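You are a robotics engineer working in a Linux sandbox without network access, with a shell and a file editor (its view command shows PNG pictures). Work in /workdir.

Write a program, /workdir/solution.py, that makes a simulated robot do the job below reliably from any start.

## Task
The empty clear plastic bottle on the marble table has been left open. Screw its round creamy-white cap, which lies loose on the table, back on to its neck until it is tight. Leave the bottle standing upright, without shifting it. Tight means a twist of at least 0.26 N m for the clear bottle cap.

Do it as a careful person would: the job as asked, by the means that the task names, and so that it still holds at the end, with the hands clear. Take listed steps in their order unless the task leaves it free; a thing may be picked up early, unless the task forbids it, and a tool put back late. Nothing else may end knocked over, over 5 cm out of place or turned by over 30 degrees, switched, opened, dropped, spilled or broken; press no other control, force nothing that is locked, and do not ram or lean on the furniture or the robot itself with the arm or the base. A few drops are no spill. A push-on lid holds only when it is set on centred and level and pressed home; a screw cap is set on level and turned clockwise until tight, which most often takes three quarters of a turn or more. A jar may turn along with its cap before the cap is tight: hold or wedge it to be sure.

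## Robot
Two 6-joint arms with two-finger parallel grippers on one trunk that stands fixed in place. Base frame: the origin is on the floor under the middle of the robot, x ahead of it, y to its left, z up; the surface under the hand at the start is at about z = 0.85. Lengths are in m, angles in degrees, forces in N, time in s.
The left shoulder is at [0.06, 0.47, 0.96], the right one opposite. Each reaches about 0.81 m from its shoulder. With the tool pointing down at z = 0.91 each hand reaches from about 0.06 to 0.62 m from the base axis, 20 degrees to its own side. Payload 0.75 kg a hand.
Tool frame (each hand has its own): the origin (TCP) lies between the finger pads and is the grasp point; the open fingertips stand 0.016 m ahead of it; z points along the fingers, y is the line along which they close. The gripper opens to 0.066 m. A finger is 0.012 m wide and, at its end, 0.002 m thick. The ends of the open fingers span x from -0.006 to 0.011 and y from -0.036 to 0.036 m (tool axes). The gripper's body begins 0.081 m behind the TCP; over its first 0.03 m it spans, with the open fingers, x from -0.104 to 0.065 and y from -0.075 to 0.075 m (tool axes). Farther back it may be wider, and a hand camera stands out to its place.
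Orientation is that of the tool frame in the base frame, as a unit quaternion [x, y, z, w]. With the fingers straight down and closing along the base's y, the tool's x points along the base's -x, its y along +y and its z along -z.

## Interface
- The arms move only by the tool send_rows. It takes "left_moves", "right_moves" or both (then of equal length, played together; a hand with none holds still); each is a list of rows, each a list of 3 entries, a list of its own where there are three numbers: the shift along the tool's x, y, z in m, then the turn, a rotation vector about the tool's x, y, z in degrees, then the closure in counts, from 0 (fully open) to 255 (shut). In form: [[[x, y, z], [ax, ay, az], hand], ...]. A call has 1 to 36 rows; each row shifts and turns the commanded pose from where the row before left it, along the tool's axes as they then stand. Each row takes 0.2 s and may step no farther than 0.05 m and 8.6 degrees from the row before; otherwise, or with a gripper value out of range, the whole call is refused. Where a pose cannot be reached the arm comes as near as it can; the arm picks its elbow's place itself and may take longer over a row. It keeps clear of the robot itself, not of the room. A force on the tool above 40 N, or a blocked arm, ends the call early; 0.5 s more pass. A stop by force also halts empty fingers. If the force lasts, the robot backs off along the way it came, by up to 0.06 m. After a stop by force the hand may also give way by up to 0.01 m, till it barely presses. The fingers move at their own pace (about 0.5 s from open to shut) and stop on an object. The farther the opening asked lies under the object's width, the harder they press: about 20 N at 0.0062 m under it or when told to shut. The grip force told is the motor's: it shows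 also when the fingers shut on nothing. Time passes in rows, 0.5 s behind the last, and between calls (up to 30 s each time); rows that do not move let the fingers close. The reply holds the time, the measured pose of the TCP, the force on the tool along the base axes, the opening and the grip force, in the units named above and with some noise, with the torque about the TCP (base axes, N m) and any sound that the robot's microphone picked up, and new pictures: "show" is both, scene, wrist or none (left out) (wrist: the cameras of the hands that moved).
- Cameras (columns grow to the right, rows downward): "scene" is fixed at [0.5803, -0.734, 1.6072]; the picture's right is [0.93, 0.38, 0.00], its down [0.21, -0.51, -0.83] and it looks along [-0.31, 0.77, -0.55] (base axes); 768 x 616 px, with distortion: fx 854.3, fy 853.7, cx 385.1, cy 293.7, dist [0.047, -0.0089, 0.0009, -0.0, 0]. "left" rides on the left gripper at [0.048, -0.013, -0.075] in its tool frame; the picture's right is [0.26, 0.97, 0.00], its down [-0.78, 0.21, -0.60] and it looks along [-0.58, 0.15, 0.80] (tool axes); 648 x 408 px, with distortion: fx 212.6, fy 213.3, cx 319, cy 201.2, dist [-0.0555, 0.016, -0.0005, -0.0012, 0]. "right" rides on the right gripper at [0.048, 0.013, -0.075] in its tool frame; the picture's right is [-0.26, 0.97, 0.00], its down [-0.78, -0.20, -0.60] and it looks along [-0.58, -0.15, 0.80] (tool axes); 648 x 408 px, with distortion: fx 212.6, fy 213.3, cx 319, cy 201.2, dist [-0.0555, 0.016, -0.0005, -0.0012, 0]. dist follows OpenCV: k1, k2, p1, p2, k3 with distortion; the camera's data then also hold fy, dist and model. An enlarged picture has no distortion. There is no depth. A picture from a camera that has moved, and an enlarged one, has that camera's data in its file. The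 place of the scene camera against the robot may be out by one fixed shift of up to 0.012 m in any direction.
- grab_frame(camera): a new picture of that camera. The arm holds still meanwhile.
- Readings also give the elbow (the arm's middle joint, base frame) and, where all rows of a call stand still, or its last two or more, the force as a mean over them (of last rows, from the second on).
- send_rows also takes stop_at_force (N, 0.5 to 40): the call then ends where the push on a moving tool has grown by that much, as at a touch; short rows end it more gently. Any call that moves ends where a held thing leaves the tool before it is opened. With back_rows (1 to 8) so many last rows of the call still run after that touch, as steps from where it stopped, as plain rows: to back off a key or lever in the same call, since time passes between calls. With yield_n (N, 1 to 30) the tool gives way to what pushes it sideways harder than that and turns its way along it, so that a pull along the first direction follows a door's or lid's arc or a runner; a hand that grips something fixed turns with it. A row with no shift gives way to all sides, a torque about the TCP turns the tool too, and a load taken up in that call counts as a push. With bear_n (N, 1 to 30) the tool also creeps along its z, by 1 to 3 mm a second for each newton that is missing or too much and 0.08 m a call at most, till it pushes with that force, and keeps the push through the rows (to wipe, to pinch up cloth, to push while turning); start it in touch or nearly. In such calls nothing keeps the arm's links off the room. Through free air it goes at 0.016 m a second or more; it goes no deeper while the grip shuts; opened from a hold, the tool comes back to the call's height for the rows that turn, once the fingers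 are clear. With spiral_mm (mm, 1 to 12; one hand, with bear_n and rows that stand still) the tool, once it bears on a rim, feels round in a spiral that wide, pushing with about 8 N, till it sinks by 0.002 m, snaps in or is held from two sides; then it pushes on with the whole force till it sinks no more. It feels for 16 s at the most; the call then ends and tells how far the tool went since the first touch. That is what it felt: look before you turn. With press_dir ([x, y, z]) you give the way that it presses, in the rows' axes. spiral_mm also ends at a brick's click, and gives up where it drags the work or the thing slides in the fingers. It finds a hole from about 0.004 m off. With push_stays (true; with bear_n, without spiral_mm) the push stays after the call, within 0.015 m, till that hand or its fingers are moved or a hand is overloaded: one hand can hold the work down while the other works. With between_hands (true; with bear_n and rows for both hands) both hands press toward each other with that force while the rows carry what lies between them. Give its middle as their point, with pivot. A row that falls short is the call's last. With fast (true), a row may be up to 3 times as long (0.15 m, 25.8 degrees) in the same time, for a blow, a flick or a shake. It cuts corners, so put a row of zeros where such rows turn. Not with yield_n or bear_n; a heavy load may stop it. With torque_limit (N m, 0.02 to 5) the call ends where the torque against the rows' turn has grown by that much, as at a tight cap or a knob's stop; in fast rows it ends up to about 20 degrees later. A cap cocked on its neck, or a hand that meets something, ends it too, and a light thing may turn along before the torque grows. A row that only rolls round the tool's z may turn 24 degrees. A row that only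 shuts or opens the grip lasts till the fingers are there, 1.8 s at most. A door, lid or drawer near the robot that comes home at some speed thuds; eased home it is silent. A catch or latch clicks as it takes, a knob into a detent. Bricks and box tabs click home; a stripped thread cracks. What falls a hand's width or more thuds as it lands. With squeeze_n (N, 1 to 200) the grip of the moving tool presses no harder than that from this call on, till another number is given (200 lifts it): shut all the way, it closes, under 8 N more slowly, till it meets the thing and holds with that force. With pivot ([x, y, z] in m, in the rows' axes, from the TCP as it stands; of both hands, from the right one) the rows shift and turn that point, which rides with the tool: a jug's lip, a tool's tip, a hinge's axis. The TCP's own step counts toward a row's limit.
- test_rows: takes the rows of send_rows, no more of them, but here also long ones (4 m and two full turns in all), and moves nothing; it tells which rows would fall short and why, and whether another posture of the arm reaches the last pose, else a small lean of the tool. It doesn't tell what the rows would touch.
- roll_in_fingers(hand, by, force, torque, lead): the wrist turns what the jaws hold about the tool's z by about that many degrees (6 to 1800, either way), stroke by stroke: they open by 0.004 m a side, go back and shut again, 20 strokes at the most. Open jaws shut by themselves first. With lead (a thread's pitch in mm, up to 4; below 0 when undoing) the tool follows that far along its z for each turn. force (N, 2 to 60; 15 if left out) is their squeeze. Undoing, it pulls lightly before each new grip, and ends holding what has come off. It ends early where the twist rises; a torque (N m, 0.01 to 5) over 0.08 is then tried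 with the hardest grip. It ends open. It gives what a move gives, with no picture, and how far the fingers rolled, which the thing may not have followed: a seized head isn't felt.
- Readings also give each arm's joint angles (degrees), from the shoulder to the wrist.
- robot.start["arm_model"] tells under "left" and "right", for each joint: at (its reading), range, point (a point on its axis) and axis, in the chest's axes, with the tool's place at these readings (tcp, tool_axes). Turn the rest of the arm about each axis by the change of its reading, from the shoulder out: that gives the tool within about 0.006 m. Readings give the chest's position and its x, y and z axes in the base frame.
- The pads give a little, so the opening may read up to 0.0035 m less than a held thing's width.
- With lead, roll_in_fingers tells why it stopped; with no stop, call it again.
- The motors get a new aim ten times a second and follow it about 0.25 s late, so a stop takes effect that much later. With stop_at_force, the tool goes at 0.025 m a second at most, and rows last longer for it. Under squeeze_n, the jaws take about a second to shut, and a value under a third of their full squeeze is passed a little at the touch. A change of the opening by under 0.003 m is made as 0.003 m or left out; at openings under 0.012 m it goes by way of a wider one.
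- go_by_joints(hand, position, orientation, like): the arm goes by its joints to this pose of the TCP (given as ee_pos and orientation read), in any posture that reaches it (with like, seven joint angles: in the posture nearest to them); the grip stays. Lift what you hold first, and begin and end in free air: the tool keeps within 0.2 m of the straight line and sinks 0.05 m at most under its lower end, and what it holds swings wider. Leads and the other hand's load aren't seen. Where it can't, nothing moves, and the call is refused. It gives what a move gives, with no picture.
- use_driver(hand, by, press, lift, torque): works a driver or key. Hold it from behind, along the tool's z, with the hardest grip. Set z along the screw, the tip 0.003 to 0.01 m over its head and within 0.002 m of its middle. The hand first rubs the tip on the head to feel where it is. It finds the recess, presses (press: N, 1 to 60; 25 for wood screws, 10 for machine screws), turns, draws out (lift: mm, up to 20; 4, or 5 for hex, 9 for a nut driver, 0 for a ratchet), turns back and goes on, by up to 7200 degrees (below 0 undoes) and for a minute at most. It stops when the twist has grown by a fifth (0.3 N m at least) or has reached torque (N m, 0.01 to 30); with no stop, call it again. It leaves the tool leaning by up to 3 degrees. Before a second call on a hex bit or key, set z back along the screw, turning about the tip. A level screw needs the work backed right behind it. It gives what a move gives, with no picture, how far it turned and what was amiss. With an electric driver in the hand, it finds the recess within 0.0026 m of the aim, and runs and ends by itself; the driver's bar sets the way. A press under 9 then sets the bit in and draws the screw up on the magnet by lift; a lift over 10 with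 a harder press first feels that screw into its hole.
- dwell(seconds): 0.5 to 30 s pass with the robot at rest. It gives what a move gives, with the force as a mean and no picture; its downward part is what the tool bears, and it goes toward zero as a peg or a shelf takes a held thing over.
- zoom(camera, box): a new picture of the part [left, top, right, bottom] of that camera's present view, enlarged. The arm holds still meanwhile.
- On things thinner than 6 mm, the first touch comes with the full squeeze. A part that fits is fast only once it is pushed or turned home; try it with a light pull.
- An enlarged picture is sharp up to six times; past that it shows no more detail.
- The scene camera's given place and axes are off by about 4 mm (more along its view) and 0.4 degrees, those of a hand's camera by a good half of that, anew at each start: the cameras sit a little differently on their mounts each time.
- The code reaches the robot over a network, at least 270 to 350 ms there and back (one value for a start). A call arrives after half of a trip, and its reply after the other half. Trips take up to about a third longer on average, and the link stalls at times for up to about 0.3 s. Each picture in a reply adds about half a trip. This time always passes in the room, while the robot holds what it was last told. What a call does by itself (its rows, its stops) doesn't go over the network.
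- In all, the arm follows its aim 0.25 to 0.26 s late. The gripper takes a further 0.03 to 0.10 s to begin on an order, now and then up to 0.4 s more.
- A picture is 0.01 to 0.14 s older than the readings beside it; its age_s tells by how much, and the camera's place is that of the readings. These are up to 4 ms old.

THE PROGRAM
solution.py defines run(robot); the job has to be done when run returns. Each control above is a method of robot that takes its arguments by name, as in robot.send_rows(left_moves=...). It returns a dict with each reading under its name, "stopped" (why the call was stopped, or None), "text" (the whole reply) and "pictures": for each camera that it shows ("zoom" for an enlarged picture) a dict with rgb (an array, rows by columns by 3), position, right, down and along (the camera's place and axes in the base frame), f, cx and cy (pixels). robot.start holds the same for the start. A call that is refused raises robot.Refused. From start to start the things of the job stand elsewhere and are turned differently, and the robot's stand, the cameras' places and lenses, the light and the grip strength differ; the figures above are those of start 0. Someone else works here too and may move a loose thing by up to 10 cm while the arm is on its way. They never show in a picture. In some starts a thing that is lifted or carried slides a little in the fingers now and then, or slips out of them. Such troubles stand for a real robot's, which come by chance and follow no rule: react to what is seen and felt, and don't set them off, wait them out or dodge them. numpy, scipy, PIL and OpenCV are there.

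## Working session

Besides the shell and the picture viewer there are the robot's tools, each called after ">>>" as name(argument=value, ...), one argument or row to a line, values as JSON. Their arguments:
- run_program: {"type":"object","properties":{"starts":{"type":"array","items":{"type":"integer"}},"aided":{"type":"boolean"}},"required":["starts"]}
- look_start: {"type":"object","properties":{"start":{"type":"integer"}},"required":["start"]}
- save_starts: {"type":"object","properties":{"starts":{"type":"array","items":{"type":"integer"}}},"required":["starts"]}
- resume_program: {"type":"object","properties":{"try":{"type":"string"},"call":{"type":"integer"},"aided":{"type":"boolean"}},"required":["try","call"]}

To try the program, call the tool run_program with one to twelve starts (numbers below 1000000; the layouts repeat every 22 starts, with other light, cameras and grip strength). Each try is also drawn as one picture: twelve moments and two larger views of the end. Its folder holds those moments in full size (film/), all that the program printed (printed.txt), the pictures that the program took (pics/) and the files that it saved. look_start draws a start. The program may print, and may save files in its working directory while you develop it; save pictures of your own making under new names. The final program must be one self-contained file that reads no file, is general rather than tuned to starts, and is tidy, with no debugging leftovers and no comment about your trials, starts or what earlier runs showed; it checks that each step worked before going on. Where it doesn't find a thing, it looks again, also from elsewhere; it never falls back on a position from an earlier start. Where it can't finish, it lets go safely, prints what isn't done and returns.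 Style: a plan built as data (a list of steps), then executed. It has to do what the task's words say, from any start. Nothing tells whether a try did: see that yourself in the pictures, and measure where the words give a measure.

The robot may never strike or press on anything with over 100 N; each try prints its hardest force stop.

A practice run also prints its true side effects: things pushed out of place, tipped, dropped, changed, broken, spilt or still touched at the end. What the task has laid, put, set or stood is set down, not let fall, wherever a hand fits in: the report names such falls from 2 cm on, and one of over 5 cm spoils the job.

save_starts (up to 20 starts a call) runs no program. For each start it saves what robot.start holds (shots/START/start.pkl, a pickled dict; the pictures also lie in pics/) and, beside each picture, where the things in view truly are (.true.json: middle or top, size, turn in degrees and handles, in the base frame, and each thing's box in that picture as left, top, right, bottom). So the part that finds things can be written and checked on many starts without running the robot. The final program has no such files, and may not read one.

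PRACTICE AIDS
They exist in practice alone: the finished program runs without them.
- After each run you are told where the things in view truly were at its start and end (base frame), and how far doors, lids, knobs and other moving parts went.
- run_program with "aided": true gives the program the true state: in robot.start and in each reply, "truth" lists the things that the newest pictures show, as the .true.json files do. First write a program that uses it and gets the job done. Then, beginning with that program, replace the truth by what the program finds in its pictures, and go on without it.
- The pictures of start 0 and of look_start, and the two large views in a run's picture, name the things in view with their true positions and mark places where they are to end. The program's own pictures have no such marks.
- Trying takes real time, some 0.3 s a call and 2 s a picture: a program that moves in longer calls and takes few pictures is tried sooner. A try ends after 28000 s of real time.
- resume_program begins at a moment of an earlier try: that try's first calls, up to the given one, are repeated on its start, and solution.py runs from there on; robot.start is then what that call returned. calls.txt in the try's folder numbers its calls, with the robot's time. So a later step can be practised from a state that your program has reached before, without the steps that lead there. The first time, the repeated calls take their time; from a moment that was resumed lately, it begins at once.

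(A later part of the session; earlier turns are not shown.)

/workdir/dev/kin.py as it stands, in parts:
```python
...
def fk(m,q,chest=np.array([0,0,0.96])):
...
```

>>> run_program(
  starts=[0],
  aided=true,
)

```text
start 0: the program ran to its end; ended at 106 s after 97 calls; force stops 0; side effects: none; picture: runs/004_start0/film.png
truly, at the start (base frame, m): clear bottle middle [0.27, 0.092, 0.906], turned -170.0 degrees; clear bottle cap middle [0.47, 0.06, 0.858], turned -90.0 degrees; scale tare button middle [0.544, 0.115, 0.869], slid to -0.0 (shut 0.0, open 0.002); steel plate middle [0.583, -0.153, 0.864], turned -90.0 degrees; steel plate middle [0.583, -0.152, 0.86], turned -90.0 degrees; clean paper cup middle [0.55, 0.35, 0.892], turned -80.0 degrees; clean paper cup middle [0.54, 0.445, 0.892], turned -125.0 degrees; mint-stained paper cup middle [0.544, -0.316, 0.892], turned -90.0 degrees; scale middle [0.63, 0.17, 0.859], turned -90.0 degrees
truly, at the end (base frame, m): clear bottle middle [0.27, 0.092, 0.906], turned -170.0 degrees; clear bottle cap middle [0.47, 0.06, 0.858], turned -90.0 degrees; scale tare button middle [0.544, 0.115, 0.869], slid to -0.0 (shut 0.0, open 0.002); scale middle [0.63, 0.17, 0.859], turned -90.0 degrees; clean paper cup middle [0.55, 0.35, 0.892], turned -80.0 degrees; clean paper cup middle [0.54, 0.445, 0.892], turned -125.0 degrees; clean stirring stick middle [0.675, 0.37, 0.855], turned -88.0 degrees; steel plate middle [0.583, -0.153, 0.864], turned -90.0 degrees; clean stirring stick middle [0.693, 0.367, 0.855], turned -90.0 degrees; steel plate middle [0.583, -0.152, 0.86], turned -90.0 degrees; clean stirring stick middle [0.711, 0.372, 0.855], turned -92.0 degrees; stick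 tray middle [0.72, 0.37, 0.856], turned -90.0 degrees; clean stirring stick middle [0.729, 0.371, 0.855], turned -89.0 degrees; clean paper cup middle [0.55, 0.54, 0.892], turned -40.0 degrees; clean stirring stick middle [0.747, 0.367, 0.855], turned -88.0 degrees; mint-stained paper cup middle [0.544, -0.316, 0.892], turned -90.0 degrees
truly, parts that move: scale tare button slides from 0 (shut) to 2 (open) mm: -0 at the start, -0 to -0 on the way, -0 at the end
4] [0.02, 0.16, -0.06]
rot 0 -1 [-0.9215  0.0283  6.2   ] [ 1.44  0.55 -0.27] [6.0, -5.4, 2.0] [0.12, 0.24, -0.05]
rot 0 -1 [-0.8411 -0.1804  6.3   ] [ 0.5   0.67 -0.27] [-3.0, 3.2, -3.0] [-0.15, -0.04, -0.02]
rot 0 -1 [-0.8541  0.1021  6.1   ] [-0.62  0.61 -0.27] [-4.2, 4.3, -4.1] [-0.23, -0.13, -0.04]
rot 0 -1 [-0.9954  0.0956  5.9   ] [-1.71  0.66 -0.37] [1.8, 0.1, 0.3] [-0.02, 0.1, -0.01]
rot 0 1 [-1.2867 -1.2627  5.8   ] [-1.22  0.35 -0.27] [8.7, -9.1, 3.7] [0.39, 0.28, 0.03]
rot 0 1 [-1.1258 -1.68    5.9   ] [ 0.06  0.47 -0.41] [6.5, -6.2, 3.4] [0.29, 0.18, 0.05]
rot 1 1 [-0.0761 -1.4192  2.6   ] [ 0.22  0.9  -0.41] [-13.2, 11.9, -6.0] [-0.17, -0.39, -0.01]
rot 1 1 [-0.8694 -1.1019  1.6   ] [ 0.15  1.66 -0.37] [-14.7, 12.2, -5.6] [-0.27, -0.28, 0.06]
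rot 1 1 [ 0.113 -0.915  1.3  ] [ 0.06  2.68 -0.37] [-14.7, 13.2, -6.6] [-0.31, -0.28, 0.02]
rot 1 -1 [-1.9322 -1.0802  1.6   ] [ 0.15  2.28 -0.37] [2.6, -3.7, 4.9] [0.38, 0.2, 0.02]
rot 1 -1 [-2.1408 -1.1606  8.2   ] [ 0.17  2.02 -0.37] [11.5, -11.4, 5.3] [0.21, 0.38, 0.02]
rot 1 -1 [-2.8124 -0.4129 13.    ] [ 0.    1.6  -0.27] [16.1, -14.7, 2.5] [0.22, 0.38, 0.0]
rot 1 -1 [-2.4625 -0.326  14.2   ] [ 0.03  0.72 -0.27] [16.0, -13.9, 2.7] [0.19, 0.38, 0.0]
rot 1 -1 [-2.7385 -0.4803 14.6   ] [ 0.05 -0.51 -0.27] [16.7, -15.0, 2.5] [0.3, 0.22, 0.01]
rot 1 1 [-0.0348 -0.7803 13.3   ] [ 0.12  0.32 -0.41] [-4.6, 3.9, -7.7] [-0.18, -0.39, 0.0]
rot 1 1 [-0.1021 -0.8541  8.4   ] [ 0.1   0.58 -0.41] [-8.0, 7.8, -6.6] [-0.23, -0.35, 0.0]
rot 2 1 [-0.4586 -0.7998  6.9   ] [0.21 0.53 0.56] [-5.1, 4.9, -4.7] [-0.14, -0.29, 0.03]
rot 2 1 [-0.526  -0.8737  6.7   ] [0.31 0.49 1.59] [-6.2, 3.7, -4.2] [-0.13, -0.3, 0.02]
rot 2 1 [-0.6129 -0.5238  6.6   ] [0.17 0.43 2.67] [-4.3, 3.7, -3.4] [-0.1, -0.25, 0.01]
rot 2 -1 [-0.7411 -0.8129  6.4   ] [0.17 0.43 2.05] [-5.1, 4.3, -3.8] [-0.1, -0.3, -0.03]
rot 2 -1 [-0.3238 -0.652   4.9   ] [0.1  0.58 1.08] [-0.1, 1.2, 0.5] [0.13, 0.28, 0.0]
rot 2 -1 [-0.8281 -0.4629  5.    ] [0.12 0.32 0.1 ] [2.3, -2.6, 2.6] [0.35, 0.25, -0.07]
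rot 2 -1 [-0.7476 -0.6716  5.    ] [ 0.12  0.32 -0.99] [2.5, -2.0, 2.2] [0.34, 0.23, -0.02]
rot 2 -1 [-0.7411 -0.8129  5.1   ] [ 0.17  0.43 -1.86] [5.8, -5.1, 2.5] [0.26, 0.13, -0.1]
rot 2 1 [-0.7346 -0.9541  5.1   ] [ 0.17  0.43 -1.5 ] [-2.6, 2.4, -1.6] [0.07, -0.08, 0.02]
rot 2 1 [-0.815  -0.7455  3.8   ] [ 0.21  0.53 -0.63] [-8.2, 7.5, -4.8] [-0.26, -0.16, 0.05]
dwell [-1.0976 -0.7585  3.4   ]
dwell [-1.1649 -0.8324  3.3   ]
dwell [-1.3062 -0.8389  3.2   ]
```

```bash
cd /workdir; d=$(ls -d runs/* | tail -1); ls $d; cat $d/printed.txt
```

```text
calls.txt
film
film.png
log.pkl
pics
printed.txt
solution.py
go left err mm [-4.2  3.1  2.6] deg [0.31 0.49 0.41] F [-13.3, 11.0, -3.4] T [0.25, 0.35, 0.0]
go left err mm [ 1.5 -0.5 -0.2] deg [-0.04 -0.11 -0.35] F [-8.5, 8.9, -1.9] T [0.28, 0.3, -0.01]
go left err mm [ 2.1 -1.3 -0.1] deg [-0.23 -0.28 -0.2 ] F [-2.0, 0.2, 2.3] T [0.36, 0.25, -0.02]
go left err mm [ 1.7 -1.3 -0.3] deg [-0.3  -0.13  0.16] F [-1.7, 1.4, 0.7] T [-0.21, -0.38, 0.0]
0 1 [-1.9818  0.0456  0.5102] [ 0.13 -0.3  -0.27] [2.3, -2.0, 3.0] [-0.12, -0.25, -0.02]
0 1 [-1.0618  0.1617  1.6051] [ 0.11 -0.04 -0.27] [6.9, -6.5, 3.5] [0.1, -0.04, -0.05]
0 1 [0.8431 0.1916 3.899 ] [ 0.12  0.32 -0.27] [8.2, -7.8, 5.0] [0.27, 0.21, -0.01]
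0 1 [ 1.8136 -0.0365  5.3103] [ 0.1   0.58 -0.16] [9.7, -8.4, 5.2] [0.35, 0.25, -0.05]
0 1 [ 2.6261 -0.1388  7.127 ] [ 0.08  0.83 -0.16] [11.4, -9.5, 4.0] [0.32, 0.26, -0.06]
0 1 [ 3.5726 -0.2331  8.353 ] [ 0.12  0.94 -0.16] [11.1, -10.3, 3.6] [0.33, 0.27, -0.01]
0 -1 [ 3.6966 -0.22    8.4621] [ 0.12  0.94 -0.16] [4.3, -2.4, 0.4] [0.27, 0.15, -0.05]
0 -1 [ 3.631  -0.2943  8.3612] [ 0.12  0.94 -0.16] [-4.8, 4.6, -4.3] [0.1, -0.03, -0.06]
0 -1 [ 3.4947 -0.3018  8.0589] [ 0.12  0.94 -0.16] [-4.9, 4.7, -4.1] [0.06, -0.07, 0.0]
0 -1 [ 2.3825 -0.2189  6.5403] [ 0.1   0.58 -0.16] [-10.5, 8.4, -6.2] [-0.17, -0.32, 0.0]
0 -1 [ 2.2855 -0.2283  6.2237] [ 0.1   0.58 -0.16] [-8.8, 8.2, -6.4] [-0.2, -0.29, -0.01]
0 -1 [ 0.8883 -0.16    4.0094] [ 0.12  0.32 -0.16] [-11.3, 11.6, -5.7] [-0.17, -0.28, -0.06]
0 -1 [-0.3625 -0.0829  2.2982] [ 0.15  0.07 -0.16] [-13.1, 12.2, -7.0] [-0.27, -0.36, -0.01]
0 -1 [-1.0501 -0.2614  0.8995] [ 0.11 -0.04 -0.16] [-13.8, 12.9, -4.8] [-0.26, -0.39, -0.02]
0 -1 [-2.5349 -0.2638  1.0023] [ 0.07 -0.15 -0.16] [-13.8, 12.9, -5.9] [-0.26, -0.35, -0.02]
0 -1 [-4.1599 -0.2729  1.4111] [ 0.07 -0.15 -0.16] [-13.5, 13.7, -6.0] [-0.25, -0.34, -0.02]
0 1 [-4.4426 -0.2869  1.3118] [ 0.07 -0.15 -0.16] [-10.3, 9.1, -4.5] [-0.27, -0.37, -0.04]
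0 1 [-4.4424 -0.2868  1.4118] [ 0.21 -0.08 -0.16] [4.3, -4.8, 4.5] [0.2, 0.11, -0.04]
0 1 [-3.2374 -0.2887  3.1058] [ 0.19  0.17 -0.16] [8.9, -6.8, 5.5] [0.2, 0.18, -0.02]
0 1 [-2.829  -0.2676  3.5924] [ 0.23  0.28 -0.16] [8.1, -7.1, 5.9] [0.31, 0.26, -0.03]
1 1 [-2.9779 -0.2711  3.7866] [ 0.23  0.28 -0.27] [4.9, -6.2, 4.1] [0.19, 0.13, 0.0]
1 1 [-2.8438 -0.1279  3.8867] [ 0.23  0.28 -0.27] [4.8, -6.4, 3.9] [0.25, 0.13, 0.03]
1 1 [-2.4263  1.3815  4.1827] [ 0.17  0.43 -0.27] [7.8, -7.8, 5.2] [0.26, 0.26, 0.01]
1 1 [-2.2734  2.306   4.3765] [ 0.17  0.43 -0.27] [1.8, -2.6, 1.4] [0.11, 0.04, 0.02]
1 1 [-1.8934  3.1753  4.4769] [ 0.21  0.53 -0.27] [3.6, -4.2, 1.7] [0.11, 0.09, 0.01]
1 1 [-2.289   3.7968  4.6652] [ 0.21  0.53 -0.27] [3.1, -3.8, 2.3] [0.13, 0.1, -0.02]
1 -1 [-2.2229  3.8714  4.7656] [ 0.21  0.53 -0.27] [-0.2, -1.3, 0.7] [0.08, 0.04, 0.01]
1 -1 [-2.2158  3.7302  4.7662] [ 0.21  0.53 -0.27] [1.5, 0.7, 0.4] [0.1, 0.08, -0.04]
1 -1 [-2.2756  3.5147  4.7664] [ 0.21  0.53 -0.27] [1.2, 0.9, 0.1] [0.11, 0.07, -0.04]
1 -1 [-2.2541  3.091   4.7681] [ 0.21  0.53 -0.27] [-0.3, -0.2, 0.4] [0.05, 0.05, -0.05]
1 -1 [-1.7621  1.84    4.3772] [ 0.21  0.53 -0.27] [3.9, -2.3, 0.9] [0.13, 0.13, -0.04]
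1 -1 [-1.9909  0.6971  4.7791] [ 0.21  0.53 -0.27] [3.4, -2.3, 2.5] [0.14, 0.07, -0.05]
1 -1 [-1.9996 -0.5073  4.6834] [ 0.21  0.53 -0.27] [3.9, -3.1, 1.9] [0.16, 0.08, -0.02]
1 -1 [-1.9264 -0.574   4.7843] [ 0.21  0.53 -0.27] [2.9, -2.3, 2.5] [0.17, 0.09, -0.02]
1 -1 [-1.7215 -1.8376  4.8908] [ 0.21  0.53 -0.27] [4.3, -2.3, 2.6] [0.16, 0.15, -0.04]
1 -1 [-1.6713 -2.8263  4.8948] [ 0.21  0.53 -0.27] [1.7, -0.6, -0.6] [-0.03, -0.06, -0.05]
1 1 [-1.6641 -2.9675  4.8954] [ 0.21  0.53 -0.27] [1.8, -0.4, -1.2] [-0.02, -0.08, -0.07]
1 1 [-1.6641 -2.9675  4.8954] [ 0.21  0.53 -0.27] [0.8, -1.7, 0.4] [0.14, 0.1, -0.03]
1 1 [-1.5971 -2.8933  4.8957] [ 0.21  0.53 -0.27] [7.3, -7.3, 3.6] [0.24, 0.23, 0.06]
1 1 [-1.6482 -1.9043  4.9917] [ 0.21  0.53 -0.27] [3.9, -6.2, 3.1] [0.25, 0.18, 0.04]
2 1 [-1.7985 -1.7695  5.1898] [ 0.21  0.53 -0.27] [4.9, -4.9, 3.6] [0.32, 0.29, 0.05]
2 1 [-2.2231 -1.7907  5.2859] [ 0.23  0.28 -0.27] [6.0, -5.7, 4.2] [0.35, 0.29, 0.01]
2 1 [-1.92   -1.7716  5.8979] [ 0.17  0.43 -0.27] [7.4, -7.4, 5.7] [0.31, 0.31, 0.04]
2 1 [-1.8697 -1.7036  6.0911] [ 0.17  0.43 -0.27] [3.4, -3.7, 3.7] [0.3, 0.33, -0.02]
2 1 [-2.3699 -1.6572  6.3873] [ 0.19  0.17 -0.27] [6.8, -7.5, 6.6] [0.29, 0.31, 0.0]
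2 1 [-2.5003 -1.3755  7.4971] [ 0.15  0.07 -0.27] [5.6, -6.3, 6.5] [0.32, 0.31, 0.01]
2 -1 [-2.4195 -1.3062  7.7006] [ 0.15  0.07 -0.27] [-1.9, 1.3, -1.3] [-0.06, -0.09, 0.04]
2 -1 [-2.3526 -1.2317  7.8005] [ 0.19  0.17 -0.27] [4.3, -4.3, 1.7] [-0.05, -0.13, 0.05]
2 -1 [-2.2262 -1.2186  7.8974] [ 0.19  0.17 -0.27] [0.0, 0.6, -1.1] [-0.3, -0.34, 0.04]
2 -1 [-1.1631 -1.2358  7.8007] [ 0.21  0.53 -0.27] [-6.0, 4.6, -3.8] [-0.27, -0.33, 0.02]
2 -1 [-1.2847 -1.1672  7.5926] [ 0.21  0.53 -0.27] [-5.5, 4.2, -2.9] [-0.28, -0.32, 0.02]
2 -1 [-0.8591 -1.1464  7.3965] [ 0.14  0.68 -0.27] [-4.1, 3.9, -3.6] [-0.3, -0.33, -0.01]
2 -1 [-0.4486 -1.1346  6.8979] [ 0.18  0.79 -0.27] [-8.9, 8.0, -5.5] [-0.25, -0.37, 0.04]
2 -1 [-0.4559 -1.1309  6.4979] [ 0.18  0.79 -0.27] [-6.9, 7.1, -6.4] [-0.29, -0.31, -0.01]
2 -1 [-0.6446 -1.3564  5.596 ] [ 0.18  0.79 -0.27] [-9.6, 6.6, -7.2] [-0.29, -0.38, 0.04]
2 -1 [-0.4512 -0.7132  4.5965] [ 0.22  0.9  -0.27] [-6.2, 5.5, -6.5] [-0.27, -0.35, 0.06]
2 1 [-0.5293 -0.644   4.2948] [ 0.18  0.79 -0.27] [-3.3, 3.5, -3.9] [-0.02, -0.1, 0.05]
2 1 [-0.6612 -0.6546  4.1934] [ 0.18  0.79 -0.27] [4.3, -4.7, 1.9] [0.25, 0.25, 0.04]
2 1 [-1.5827 -0.6306  4.1806] [ 0.25  0.64 -0.27] [8.5, -7.8, 4.8] [0.31, 0.34, 0.0]
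2 1 [-1.506  -0.5512  4.2858] [ 0.25  0.64 -0.27] [4.4, -5.0, 2.9] [0.22, 0.24, 0.03]
rot 0 1 [-1.8843 -0.5825  5.3   ] [ 0.85  0.29 -0.27] [9.0, -8.9, 5.6] [0.37, 0.27, 0.0]
rot 0 1 [-0.9237 -1.4584  6.2   ] [ 1.8   0.53 -0.27] [-0.6, -1.0, -1.9] [-0.04, -0.21, 0.03]
rot 0 1 [-0.9976 -1.391   6.    ] [ 3.08  0.65 -0.27] [-0.9, -2.2, -0.7] [0.02, -0.1, -0.01]
rot 0 -1 [-1.1236 -0.1934  6.1   ] [ 2.31  0.58 -0.27] [3.1, -1.8, 1.4] [0.02, 0.16, -0.06]
rot 0 -1 [-0.9215  0.0283  6.2   ] [ 1.44  0.55 -0.27] [6.0, -5.4, 2.0] [0.12, 0.24, -0.05]
rot 0 -1 [-0.8411 -0.1804  6.3   ] [ 0.5   0.67 -0.27] [-3.0, 3.2, -3.0] [-0.15, -0.04, -0.02]
rot 0 -1 [-0.8541  0.1021  6.1   ] [-0.62  0.61 -0.27] [-4.2, 4.3, -4.1] [-0.23, -0.13, -0.04]
rot 0 -1 [-0.9954  0.0956  5.9   ] [-1.71  0.66 -0.37] [1.8, 0.1, 0.3] [-0.02, 0.1, -0.01]
rot 0 1 [-1.2867 -1.2627  5.8   ] [-1.22  0.35 -0.27] [8.7, -9.1, 3.7] [0.39, 0.28, 0.03]
rot 0 1 [-1.1258 -1.68    5.9   ] [ 0.06  0.47 -0.41] [6.5, -6.2, 3.4] [0.29, 0.18, 0.05]
rot 1 1 [-0.0761 -1.4192  2.6   ] [ 0.22  0.9  -0.41] [-13.2, 11.9, -6.0] [-0.17, -0.39, -0.01]
rot 1 1 [-0.8694 -1.1019  1.6   ] [ 0.15  1.66 -0.37] [-14.7, 12.2, -5.6] [-0.27, -0.28, 0.06]
rot 1 1 [ 0.113 -0.915  1.3  ] [ 0.06  2.68 -0.37] [-14.7, 13.2, -6.6] [-0.31, -0.28, 0.02]
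rot 1 -1 [-1.9322 -1.0802  1.6   ] [ 0.15  2.28 -0.37] [2.6, -3.7, 4.9] [0.38, 0.2, 0.02]
rot 1 -1 [-2.1408 -1.1606  8.2   ] [ 0.17  2.02 -0.37] [11.5, -11.4, 5.3] [0.21, 0.38, 0.02]
rot 1 -1 [-2.8124 -0.4129 13.    ] [ 0.    1.6  -0.27] [16.1, -14.7, 2.5] [0.22, 0.38, 0.0]
rot 1 -1 [-2.4625 -0.326  14.2   ] [ 0.03  0.72 -0.27] [16.0, -13.9, 2.7] [0.19, 0.38, 0.0]
rot 1 -1 [-2.7385 -0.4803 14.6   ] [ 0.05 -0.51 -0.27] [16.7, -15.0, 2.5] [0.3, 0.22, 0.01]
rot 1 1 [-0.0348 -0.7803 13.3   ] [ 0.12  0.32 -0.41] [-4.6, 3.9, -7.7] [-0.18, -0.39, 0.0]
rot 1 1 [-0.1021 -0.8541  8.4   ] [ 0.1   0.58 -0.41] [-8.0, 7.8, -6.6] [-0.23, -0.35, 0.0]
rot 2 1 [-0.4586 -0.7998  6.9   ] [0.21 0.53 0.56] [-5.1, 4.9, -4.7] [-0.14, -0.29, 0.03]
rot 2 1 [-0.526  -0.8737  6.7   ] [0.31 0.49 1.59] [-6.2, 3.7, -4.2] [-0.13, -0.3, 0.02]
rot 2 1 [-0.6129 -0.5238  6.6   ] [0.17 0.43 2.67] [-4.3, 3.7, -3.4] [-0.1, -0.25, 0.01]
rot 2 -1 [-0.7411 -0.8129  6.4   ] [0.17 0.43 2.05] [-5.1, 4.3, -3.8] [-0.1, -0.3, -0.03]
rot 2 -1 [-0.3238 -0.652   4.9   ] [0.1  0.58 1.08] [-0.1, 1.2, 0.5] [0.13, 0.28, 0.0]
rot 2 -1 [-0.8281 -0.4629  5.    ] [0.12 0.32 0.1 ] [2.3, -2.6, 2.6] [0.35, 0.25, -0.07]
rot 2 -1 [-0.7476 -0.6716  5.    ] [ 0.12  0.32 -0.99] [2.5, -2.0, 2.2] [0.34, 0.23, -0.02]
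rot 2 -1 [-0.7411 -0.8129  5.1   ] [ 0.17  0.43 -1.86] [5.8, -5.1, 2.5] [0.26, 0.13, -0.1]
rot 2 1 [-0.7346 -0.9541  5.1   ] [ 0.17  0.43 -1.5 ] [-2.6, 2.4, -1.6] [0.07, -0.08, 0.02]
rot 2 1 [-0.815  -0.7455  3.8   ] [ 0.21  0.53 -0.63] [-8.2, 7.5, -4.8] [-0.26, -0.16, 0.05]
dwell [-1.0976 -0.7585  3.4   ]
dwell [-1.1649 -0.8324  3.3   ]
dwell [-1.3062 -0.8389  3.2   ]
```

```bash
cd /workdir; cat >> dev/kin.py <<'E'
E
cat > dev/an1.py <<'E'
import sys; sys.path.insert(0,'dev')
from kin import *
from scipy.optimize import least_squares
def ik(m,p,R,q0):
    idx=[0,1,3,4,5,6]
    def f(x):
        q=np.zeros(7); q[idx]=x; a,A,_=fk(m,q)
        return np.r_[(a-p)*1000,np.degrees(Rot.from_matrix(A@R.T).as_rotvec())]
    x=least_squares(f,np.array(q0)[idx]).x; q=np.zeros(7); q[idx]=x; return q
if __name__=='__main__':
    L=pickle.load(open(sys.argv[1]+'/log.pkl','rb')); h='left'
    m=L[0]['reply']['arm_model'][h]
    p=np.array(L[0]['reply'][h+'_ee_pos']); R=Rot.from_quat(L[0]['reply'][h+'_orientation']).as_matrix()
    prev=None
    for i,e in enumerate(L[1:]):
        for r in e['kw'].get(h+'_moves',[]):
            p=p+R@np.array(r[0]); R=R@Rot.from_rotvec(np.radians(r[1])).as_matrix()
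        q=np.array(e['state'][h+'_joint angles']); qc=ik(m,p,R,q)
        ix=[0,1,3,4,5,6]
        if i<26 or 44<=i<64 or 74<=i<84: print(i,q[ix],(qc-q)[ix].round(2),(fk(m,q)[0]-e['state'][h+'_ee_pos']).round(4)*1000)
E
python3 dev/an1.py runs/004_start0
```

```text
0 [42.4 20.2 77.2  0.1 83.2  0.4] [-0.04  0.73 -0.61 -0.1  -0.67 -0.45] [-0.1 -0.1  0.1]
1 [42.3 21.1 76.3  0.  82.5 -0.4] [ 0.04  0.56 -0.35 -0.1  -0.64 -0.07] [-0.2 -0.   0.3]
2 [42.3 21.1 76.3  0.  82.2 -0.4] [ 0.1   0.33 -0.04 -0.06 -0.32  0.34] [0.  0.1 0.2]
3 [42.3 21.1 76.3  0.1 82.3  0.1] [ 0.15  0.09  0.32 -0.14 -0.17  0.09] [-0.1  0.   0.4]
4 [42.3 21.1 76.3  0.1 82.3  0.1] [ 0.15 -0.11  0.63 -0.14 -0.28  0.09] [0.1 0.  0.6]
5 [42.3 21.2 76.5  0.1 82.3  0.1] [ 0.16 -0.42  0.75 -0.14 -0.39  0.09] [ 0.1 -0.1 -0.1]
6 [42.3 21.2 77.   0.1 82.3  0.1] [ 0.16 -0.62  0.56 -0.14 -0.51  0.09] [-0.  -0.  -0.4]
7 [42.3 21.1 77.2  0.1 82.3  0.1] [ 0.16 -0.72  0.67 -0.14 -0.62  0.09] [0.2 0.1 0.8]
8 [42.3 21.1 77.6  0.1 82.1  0.1] [ 0.16 -0.92  0.58 -0.14 -0.52  0.09] [0.2 0.3 0.5]
9 [42.3 21.1 77.9  0.1 82.   0.1] [ 0.16 -1.12  0.59 -0.14 -0.53  0.09] [0.3 0.3 0.2]
10 [42.3 21.1 77.9  0.1 82.   0.1] [ 0.16 -0.92  0.28 -0.14 -0.42  0.09] [0.4 0.2 0.3]
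11 [42.3 21.1 77.9  0.1 82.   0.1] [ 0.16 -0.72 -0.03 -0.14 -0.32  0.09] [0.4 0.3 0.2]
12 [42.3 21.1 77.9  0.1 82.   0.1] [ 0.16 -0.52 -0.34 -0.14 -0.21  0.09] [ 0.3  0.4 -0.1]
13 [42.3 21.1 77.6  0.1 82.   0.1] [ 0.16 -0.32 -0.35 -0.14 -0.09  0.09] [ 0.3  0.2 -0.1]
14 [42.3 21.1 77.5  0.1 82.   0.1] [ 0.15 -0.11 -0.57 -0.14  0.02  0.09] [0.6 0.  0.1]
15 [42.3 21.1 77.1  0.1 82.2  0.1] [ 0.15  0.09 -0.48 -0.14 -0.07  0.09] [ 0.2  0.3 -0. ]
16 [42.3 21.1 76.7  0.1 82.3  0.1] [ 0.15  0.3  -0.4  -0.14 -0.06  0.09] [0.2 0.2 0.3]
17 [42.3 21.1 76.5  0.1 82.4  0.1] [ 0.15  0.5  -0.52 -0.14 -0.04  0.09] [ 0.1  0.4 -0. ]
18 [42.3 21.4 76.1  0.1 82.5  0.1] [ 0.15  0.41 -0.44 -0.14 -0.03  0.09] [ 0.1  0.5 -0.3]
19 [42.3 21.7 75.6  0.1 82.6  0.1] [ 0.15  0.31 -0.26 -0.14 -0.01  0.09] [0.2 0.3 0.3]
20 [42.3 21.8 75.5  0.2 82.7  0.1] [ 0.15  0.01  0.16 -0.24 -0.23  0.09] [-0.1  0.2 -0.1]
21 [42.3 21.8 75.5  0.2 82.7  0.1] [ 0.15 -0.2   0.48 -0.24 -0.34  0.09] [-0.1  0.2  0. ]
22 [42.3 21.8 75.8  0.2 82.7  0.1] [ 0.15 -0.4   0.5  -0.24 -0.46  0.09] [-0.1  0.3  0.2]
23 [42.3 21.8 75.9  0.2 82.7  0.1] [ 0.15 -0.61  0.72 -0.24 -0.57  0.09] [-0.1  0.2  0.1]
24 [42.3 21.8 75.9  0.2 82.6  0.1] [ 0.03 -0.61  0.72 -0.24 -0.47 -0.04] [0.  0.1 0.3]
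25 [42.3 21.8 75.9  0.2 82.6  0.1] [-0.09 -0.61  0.72 -0.24 -0.47 -0.16] [ 0.  -0.1  0.4]
44 [42.5 21.8 76.3  0.2 82.5  0.4] [-0.05 -0.58  0.46 -0.24 -0.55 -0.21] [-0.2  0.1 -0.3]
45 [42.5 21.8 76.3  0.2 82.3  0.4] [-0.05 -0.55  0.61 -0.24 -0.52 -0.21] [ 0.1 -0.  -0.2]
46 [42.5 21.8 76.4  0.2 82.2  0.3] [-0.05 -0.52  0.66 -0.24 -0.6  -0.11] [ 0.2 -0.2 -0.1]
47 [42.5 21.8 76.5  0.2 82.2  0.3] [-0.05 -0.49  0.7  -0.24 -0.78 -0.11] [-0.1 -0.  -0.5]
48 [42.5 21.8 76.5  0.2 82.   0.3] [-0.05 -0.46  0.85 -0.24 -0.75 -0.11] [ 0.  -0.2 -0.2]
49 [42.5 21.8 76.7  0.2 81.7  0.3] [-0.05 -0.43  0.79 -0.24 -0.63 -0.11] [-0.2 -0.4 -0.1]
50 [42.5 21.8 76.8  0.2 81.7  0.3] [-0.05 -0.46  0.55 -0.24 -0.45 -0.11] [-0.5 -0.2 -0.4]
51 [42.5 21.8 76.8  0.2 81.7  0.3] [-0.05 -0.49  0.4  -0.24 -0.28 -0.11] [-0.5 -0.3 -0.3]
52 [42.4 21.8 76.8  0.2 81.7  0.3] [ 0.05 -0.52  0.26 -0.24 -0.1  -0.11] [ 0.2  0.2 -0.2]
53 [42.4 21.8 76.8  0.2 82.1  0.3] [ 0.05 -0.55  0.11 -0.24 -0.32 -0.11] [-0.1  0.4 -0.3]
54 [42.4 21.8 76.7  0.2 82.1  0.3] [ 0.05 -0.58  0.06 -0.24 -0.15 -0.11] [0.2 0.1 0. ]
55 [42.4 21.8 76.7  0.2 82.2  0.3] [ 0.05 -0.61 -0.08 -0.24 -0.07 -0.11] [ 0.2  0.1 -0.2]
56 [42.4 21.8 76.6  0.2 82.5  0.3] [ 0.05 -0.64 -0.13 -0.24 -0.19 -0.11] [ 0.   0.2 -0.2]
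57 [42.4 21.8 76.5  0.2 82.6  0.3] [ 0.05 -0.66 -0.18 -0.24 -0.12 -0.11] [ 0.1  0.1 -0. ]
58 [42.4 21.8 76.4  0.2 82.7  0.3] [ 0.05 -0.69 -0.23 -0.24 -0.04 -0.11] [ 0.2  0.4 -0.4]
59 [42.4 21.8 76.2  0.2 83.   0.2] [ 0.05 -0.72 -0.19 -0.24 -0.16 -0.01] [-0.3 -0.1 -0.4]
60 [42.3 21.7 76.1  0.2 83.   0.2] [ 0.15 -0.59  0.07 -0.24 -0.34 -0.01] [0.4 0.2 0.6]
61 [42.3 21.7 76.1  0.2 83.   0.2] [ 0.15 -0.56  0.22 -0.24 -0.52 -0.01] [0.3 0.3 0.5]
62 [42.3 21.7 76.1  0.2 82.7  0.2] [ 0.15 -0.54  0.37 -0.24 -0.39 -0.01] [0.4 0.2 0.5]
63 [42.3 21.7 76.2  0.2 82.7  0.2] [ 0.15 -0.51  0.42 -0.24 -0.57 -0.01] [0.1 0.4 0.1]
74 [42.5 21.7 75.9  0.2 83.4  0.4] [-0.05  0.21 -0.39 -0.24  0.12 -0.21] [-0.3 -0.3 -0. ]
75 [42.5 22.3 74.8  0.1 84.7  0.4] [-0.05  0.33 -0.41 -0.13  0.22 -0.22] [-0.7  0.1 -0.1]
76 [42.4 22.9 73.8  0.1 86.   0.3] [ 0.05  0.47 -0.54 -0.13  0.31 -0.12] [0.3 0.1 0. ]
77 [42.4 23.  73.7  0.2 85.7  0.3] [ 0.05 -0.37  0.69 -0.23 -0.78 -0.12] [-0.2  0.3 -0. ]
78 [42.4 23.  74.9  0.2 84.1  0.3] [ 0.05 -1.09  0.61 -0.24 -0.58 -0.11] [0.1 0.1 0.3]
79 [42.4 23.  75.9  0.  82.7  0.3] [ 0.05 -1.81  0.72 -0.04 -0.57 -0.11] [ 0.1  0.1 -0.1]
80 [42.4 22.4 77.   0.  81.4  0.3] [ 0.06 -1.92  0.72 -0.05 -0.66 -0.11] [ 0.  -0.   0.2]
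81 [42.4 21.6 78.3  0.  79.6  0.3] [ 0.06 -1.81  0.51 -0.05 -0.26 -0.11] [ 0.3 -0.1  0.3]
82 [42.4 21.6 78.2  0.1 80.6  0.3] [ 0.06 -1.12 -0.48 -0.15  0.14 -0.11] [ 0.   0.1 -0.4]
83 [42.4 21.6 77.2  0.1 81.7  0.3] [ 0.05 -0.41 -0.58 -0.14  0.43 -0.11] [ 0.4 -0.1 -0.2]
```

```bash
cd /workdir; cat > dev/an2.py <<'E'
import sys; sys.path.insert(0,'dev')
from kin import *
import cv2
c=json.load(open('runs/003_start0/pics/001_zoom.json')); im=cv2.imread('runs/003_start0/pics/001_zoom.png')
A=np.array([c['right'],c['down'],c['along']]); P=np.array(c['position'])
def pr(X):
    x=(X-P)@A.T; return np.stack([x[...,0]/x[...,2]*c['f']+c['cx'],x[...,1]/x[...,2]*c['f']+c['cy']],-1)
g=cv2.cvtColor(im,cv2.COLOR_BGR2GRAY).astype(np.float32)
gl=np.log(g+10); e=np.clip(128+600*(gl-cv2.GaussianBlur(gl,(0,0),12)),0,255).astype(np.uint8)
S=2.2
out=cv2.cvtColor(cv2.resize(e,None,fx=S,fy=S,interpolation=cv2.INTER_CUBIC),cv2.COLOR_GRAY2BGR)
off=np.array(eval(sys.argv[1]))
t=np.linspace(0,2*np.pi,40)
for z,r in eval(sys.argv[2]):
    X=np.c_[0.27+r*np.cos(t)/1000,0.092+r*np.sin(t)/1000,0*t+0.85+z/1000]
    for u in (pr(X)+off+0.5)*S-0.5: cv2.circle(out,(int(u[0]),int(u[1])),1,(0,0,255),-1)
print(pr(np.array([[.27,.092,.85],[.27,.092,.962]])))
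cv2.imwrite('view/a.png',out[int(60*S):int(560*S),int(200*S):int(560*S)])
E
python3 dev/an2.py "[0,0]" "[]"; python3 dev/an2.py "[-12,-8]" "[(0,35),(112,18.5),(95,21),(60,37)]"
```

```text
[[358.0301 448.4787]
 [363.0754 126.7378]]
[[358.0301 448.4787]
 [363.0754 126.7378]]
```

View /workdir/view/a.png

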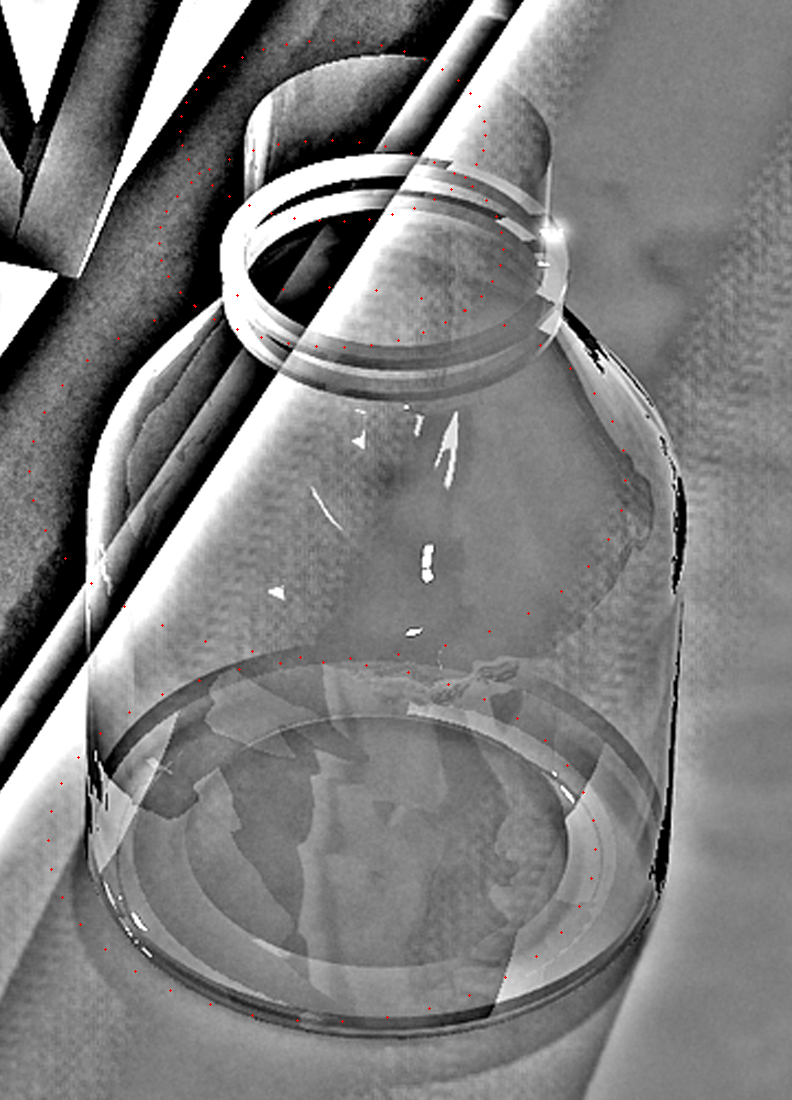

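```bash
cd /workdir; cat > dev/lib1.py <<'E'
import numpy as np, cv2, pickle
from scipy.spatial.transform import Rotation as Rot
np.set_printoptions(precision=4,suppress=True,linewidth=200)
LOG=open('log.txt','w')
def say(*a): print(*a,file=LOG,flush=True)
def rz(d): return Rot.from_euler('z',d,degrees=True).as_matrix()
def ry(d): return Rot.from_euler('y',d,degrees=True).as_matrix()
def rx(d): return Rot.from_euler('x',d,degrees=True).as_matrix()
def rvec(R): return np.degrees(Rot.from_matrix(R).as_rotvec())
def rmat(v): return Rot.from_rotvec(np.radians(v)).as_matrix()
def tool(az,tilt=0,roll=0): return rz(az)@ry(180-tilt)@rz(roll)
IX=[0,1,3,4,5,6]
class Link:
    def __init__(s,robot):
        s.r=robot; s.last={}; s.log=[]; s.truth={}
        s.upd(robot.start,'start',{})
    def upd(s,r,name,kw):
        for k,v in r.items():
            if k!='pictures': s.last[k]=v
        for o in r.get('truth',[]) or []: s.truth[o['name']]=o
        s.log.append(dict(name=name,kw=kw,reply=r,state={k:v for k,v in s.last.items() if k not in('text','truth','arm_model')},truth={k:v for k,v in s.truth.items() if 'clear' in k}))
        ex=[l for l in r['text'].split('\n') if not l.startswith(('left_','right_','chest','time')) and 'joints allow' not in l and 'f, cx' not in l]
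        if ex or r['stopped']: say('  #',len(s.log)-1,name,r['stopped'],ex)
        return r
    def call(s,name,**kw): return s.upd(getattr(s.r,name)(**kw),name,kw)
    def save(s): pickle.dump(s.log,open('log.pkl','wb'))
    def tr(s):
        say('   T',len(s.log)-1,*[(o['centre'],o['yaw'],o['tilt'],{a:b for a,b in o.items() if a not in('name','centre','yaw','tilt','foot_top_z','size','box')}) for o in (s.truth[k] for k in ['clear bottle','clear bottle cap'])])
class Arm:
    def __init__(s,link,side):
        s.l=link; s.h=side; m=link.r.start['arm_model'][side]
        chest=np.array(link.r.start['chest position'])
        s.at=np.array(m['at'])[IX]; s.ax=np.array(m['axis'])[IX]; s.ax/=np.linalg.norm(s.ax,axis=1)[:,None]
        s.pt=np.array(m['point'])[IX]+chest; s.rng=np.array(m['range'])[IX]
        s.p0=np.array(m['tcp'])+chest; s.R0=Rot.from_matrix(np.array(m['tool_axes']).T).as_matrix()
        s.sh=s.pt[1]; s.grip=0; s.aim=s.pose()
        s.up=np.array([.12,.5,.6,.15,.2,.25]); s.dn=np.array([-.12,-1.4,-.5,-.15,-.6,-.25])
    def pose(s): return np.array(s.l.last[s.h+'_ee_pos']),Rot.from_quat(s.l.last[s.h+'_orientation']).as_matrix()
    def joints(s): return np.array(s.l.last[s.h+'_joint angles'])[IX]
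    def az(s,p): return np.degrees(np.arctan2(p[1]-s.sh[1],p[0]-s.sh[0]))
    def fk(s,q,jac=False):
        R=np.eye(3); t=np.zeros(3); A=[];P=[]
        for a,p,d in zip(s.ax,s.pt,q-s.at):
            A.append(R@a); P.append(R@p+t); Ri=rmat(a*d); t=R@(p-Ri@p)+t; R=R@Ri
        p=R@s.p0+t
        if not jac: return p,R@s.R0
        A=np.array(A); return p,R@s.R0,np.vstack([np.cross(A,p-np.array(P)).T,0.2*A.T])
    def ik(s,p,R,q):
        q=np.array(q,float)
        for i in range(60):
            a,A,J=s.fk(q,True); e=np.r_[p-a,0.2*np.radians(rvec(R@A.T))]
            if np.linalg.norm(e)<1e-5: break
            d=np.degrees(np.linalg.solve(J.T@J+1e-5*np.eye(6),J.T@e)); q=np.clip(q+d/max(1,np.abs(d).max()/15),s.rng[:,0],s.rng[:,1])
        return q,np.linalg.norm(e)
    def seed(s,p,R):
        "elbow-up posture with the forearm unrolled"
        w=p-0.2*R[:,2]; sg=1 if s.h=='right' else -1
        az=s.az(w); loc=rz(-az)@R; tilt=np.degrees(np.arctan2(loc[0,2],-loc[2,2])); roll=rvec(ry(tilt-180)@loc)[2]
        q=np.array([sg*az,10,80,0,90-tilt,-sg*-roll*-1]) 
        best=min((s.ik(p,R,np.r_[q[:5],k*roll]) for k in (1,-1)),key=lambda a:a[1]+1e-6*abs(a[0][3]))
        return best
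    def play(s,poses,**kw):
        rows=[]
        for p,R in poses:
            p0,R0=s.aim; rows.append([(R0.T@(p-p0)).tolist(),rvec(R0.T@R).tolist(),s.grip]); s.aim=(p,R)
        for i in range(0,len(rows),36):
            r=s.l.call('send_rows',**{s.h+'_moves':rows[i:i+36]},**kw)
            if r['stopped'] or 'out of reach' in r['text']: s.aim=s.pose(); break
        return r
    def line(s,p,R,step=0.03,ang=7,**kw):
        p0,R0=s.aim; v=rvec(R0.T@R); n=max(1,int(np.ceil(max(np.linalg.norm(p-p0)/step,np.linalg.norm(v)/ang))))
        return s.play([(p0+(p-p0)*k/n,R0@rmat(v*k/n)) for k in range(1,n+1)],**kw)
    def swing(s,q1,**kw):
        q0=s.ik(*s.aim,s.joints())[0]; n=1
        while True:
            P=[s.fk(q0+(q1-q0)*k/n) for k in range(n+1)]
            if all(np.linalg.norm(a[0]-b[0])<0.04 and np.linalg.norm(rvec(a[1].T@b[1]))<8 for a,b in zip(P,P[1:])): break
            n+=1
        say('swing',s.h,q1.round(1),'lowest',min(a[0][2] for a in P).round(3),n)
        return s.play(P[1:],**kw)
    def go(s,p,R,it=3,tol=0.0007,step=0.03,**kw):
        p=np.array(p,float)
        for i in range(it):
            q=s.ik(*s.pose(),s.joints())[0]; qa=s.ik(*s.aim,q)[0]; qt,res=s.ik(p,R,q); e=qt-q
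            if res>1e-3: say('unreachable',res,qt)
            act=np.abs(e)>np.array([.05,.07,.07,.15,.12,.3])
            qn=np.where(act,qt+np.where(e>0,s.up,s.dn),qa)
            r=s.line(*s.fk(qn),step=step,**kw)
            if r['stopped']: return r
            q1=s.ik(*s.pose(),s.joints())[0]; lag=qn-q1; mv=q1-q
            for j in range(6):
                if act[j] and (abs(mv[j])>0.1 and mv[j]*e[j]>0 or (qt-q1)[j]*e[j]>0):
                    (s.up if e[j]>0 else s.dn)[j]=lag[j]
            a,A=s.pose(); er=(a-p)*1000; ea=rvec(A@R.T)
            say('go',len(s.l.log)-1,s.h,er.round(1),ea.round(1),'q',q1.round(1),'mv',mv.round(2),'lag',lag.round(2))
            if np.linalg.norm(er)<tol*1000 and np.linalg.norm(ea)<0.5: break
        return r
    def hand(s,g,**kw):
        s.grip=g; r=s.play([s.aim],**kw); say('hand',s.h,s.l.last[s.h+'_width'],s.l.last[s.h+'_grip_force']); return r
    def ft(s): say('   FT',s.h,s.pose()[0],s.l.last[s.h+'_contact_force'],s.l.last[s.h+'_wrist_torque'],s.l.last[s.h+'_width'],s.l.last[s.h+'_grip_force'],s.joints()[5])
def proj(c,X):
    x=np.array([c['right'],c['down'],c['along']])@(np.array(X)-c['position']); return np.array([x[0]/x[2]*c['f']+c['cx'],x[1]/x[2]*c['f']+c['cy']]),c['f']/x[2]
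def shot(l,cam,X,size=0.09):
    c=l.call('grab_frame',camera=cam)['pictures'][cam]; u,k=proj(c,X); H,W=c['rgb'].shape[:2]
    h=min(H,max(H/6,2*size*k))/2; w=h*W/H; x=np.clip(u[0],w,W-w); y=np.clip(u[1],h,H-h)
    l.call('zoom',camera=cam,box=[int(x-w),int(y-h),int(x+w),int(y+h)]); say('shot',cam,len(l.log)-1)
E
cat > dev/e2.py <<'E'
def run(robot):
    l=Link(robot)
    try:
        B=np.array(l.truth['clear bottle']['centre']); B[2]=0.85; C=np.array(l.truth['clear bottle cap']['centre']); C[2]=0.85
        arms=sorted([Arm(l,'left'),Arm(l,'right')],key=lambda a:np.linalg.norm(a.sh[:2]-B[:2])); A,H=arms
        Z=np.array([0,0,1.])
        # holder
        az=H.az(B); u=rz(az)[:,0]; Rh=tool(az,88)
        H.swing(H.seed(B-0.16*u+0.2*Z,tool(az,30))[0])
        H.swing(H.seed(B-0.12*u+0.14*Z,Rh)[0])
        H.go(B-0.10*u+0.078*Z,Rh); shot(l,H.h,B+0.06*Z)
        H.go(B-0.06*u+0.078*Z,Rh); shot(l,H.h,B+0.06*Z); shot(l,'scene',B+0.06*Z,0.12); l.tr()
        # cap
        R=tool(A.az(C),5)
        A.go(B+0.2*Z,tool(A.az(B))); shot(l,A.h,B+0.06*Z)
        A.go(C+0.15*Z,tool(A.az(C),15)); shot(l,A.h,C,0.05)
        A.go(C+0.06*Z,R); shot(l,A.h,C,0.05)
        A.go(C+0.019*Z,R,step=0.01); shot(l,A.h,C,0.05); shot(l,'scene',C,0.05); l.tr(); A.ft()
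        A.hand(255); l.tr()
        A.go(C+0.05*Z,R); l.tr(); shot(l,A.h,C+0.04*Z,0.05)
        A.go(C+0.17*Z,tool(A.az(C),15)); l.tr()
        A.go(B+0.16*Z,tool(A.az(B),0)); l.tr();shot(l,A.h,B+0.1*Z,0.06)
        H.go(B-0.005*u+0.078*Z,Rh,step=0.01); l.tr(); shot(l,H.h,B+0.1*Z,0.06); shot(l,'scene',B+0.08*Z,0.1)
        H.hand(255,squeeze_n=8); l.tr(); H.ft(); shot(l,H.h,B+0.1*Z,0.06); shot(l,'scene',B+0.08*Z,0.1);shot(l,A.h,B+0.1*Z,0.06)
    finally: l.save()
E
cat dev/lib1.py dev/e2.py > solution.py
cat > dev/t1.py <<'E'
import sys,pickle; sys.path.insert(0,'dev')
import os; os.chdir('/tmp')
from lib1 import *
class R: start=pickle.load(open('/workdir/shots/0/start.pkl','rb'))
l=Link(R)
for h in ['left','right']:
    A=Arm(l,h); B=np.array([.27,.092,.93])
    for t,r in [(0,0),(30,0),(88,0),(0,60)]: print(h,t,r,A.seed(B,tool(A.az(B),t,r)))
E
PYTHONPATH=/workdir/dev python3 dev/t1.py
```

```text
Traceback (most recent call last):
  File "/workdir/dev/t1.py", line 3, in <module>
    from lib1 import *
  File "/workdir/dev/lib1.py", line 1, in <module>
    import numpy as np, cv2, pickle
ModuleNotFoundError: No module named 'cv2'
```

```bash
cd /workdir; echo $PYTHONPATH; PYTHONPATH=$PYTHONPATH:/workdir/dev python3 dev/t1.py
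```

```text
left 0 0 (array([60.9324, 17.8371, 91.1595, -0.0026, 71.0476, -0.0491]), np.float64(3.2525645571465465e-06))
left 30 0 (array([ 60.9335,   2.9095, 117.8989,  -0.006 ,  29.236 ,  -0.049 ]), np.float64(9.516474674835013e-09))
left 88 0 (array([ 60.9356,  18.436 , 145.8619,  -0.0039, -72.2535,  -0.0562]), np.float64(6.4818035113196325e-09))
left 0 60 (array([ 60.9464,  17.8226,  91.1815,  -0.0424,  71.0188, -60.0221]), np.float64(2.205624644458359e-07))
right 0 0 (array([69.52  , 57.0536, 23.1383,  0.    , 99.5218, -0.044 ]), np.float64(0.01750144609504708))
right 30 0 (array([69.5206, 32.3624, 72.795 , -0.0017, 44.879 , -0.0422]), np.float64(3.283687047973647e-08))
right 88 0 (array([ 69.5216,  34.1338, 108.2833,   0.0059, -50.3808,  -0.0491]), np.float64(1.320164943445255e-08))
right 0 60 (array([69.5148, 57.0512, 23.1406,  0.039 , 99.499 , 59.957 ]), np.float64(0.017454137462762167))
```

>>> run_program(
  starts=[0],
  aided=true,
)

```text
start 0: the program ran to its end; ended at 63 s after 64 calls; force stops 0; side effects: clear bottle is still touched; clear bottle/cap is still touched; picture: runs/005_start0/film.png
truly, at the start (base frame, m): clear bottle middle [0.27, 0.092, 0.906], turned -170.0 degrees; clear bottle cap middle [0.47, 0.06, 0.858], turned -90.0 degrees; scale tare button middle [0.544, 0.115, 0.869], slid to -0.0 (shut 0.0, open 0.002); steel plate middle [0.583, -0.153, 0.864], turned -90.0 degrees; steel plate middle [0.583, -0.152, 0.86], turned -90.0 degrees; clean paper cup middle [0.55, 0.35, 0.892], turned -80.0 degrees; clean paper cup middle [0.54, 0.445, 0.892], turned -125.0 degrees; mint-stained paper cup middle [0.544, -0.316, 0.892], turned -90.0 degrees; scale middle [0.63, 0.17, 0.859], turned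 -90.0 degrees
truly, at the end (base frame, m): clear bottle middle [0.265, 0.099, 0.906], turned -165.0 degrees; clear bottle cap middle [0.267, 0.091, 1.006], turned -107.0 degrees; scale tare button middle [0.544, 0.115, 0.869], slid to -0.0 (shut 0.0, open 0.002); scale middle [0.63, 0.17, 0.859], turned -90.0 degrees; clean paper cup middle [0.55, 0.35, 0.892], turned -80.0 degrees; steel plate middle [0.583, -0.153, 0.864], turned -90.0 degrees; steel plate middle [0.583, -0.152, 0.86], turned -90.0 degrees
truly, parts that move: scale tare button slides from 0 (shut) to 2 (open) mm: -0 at the start, -0 to -0 on the way, -0 at the end
```

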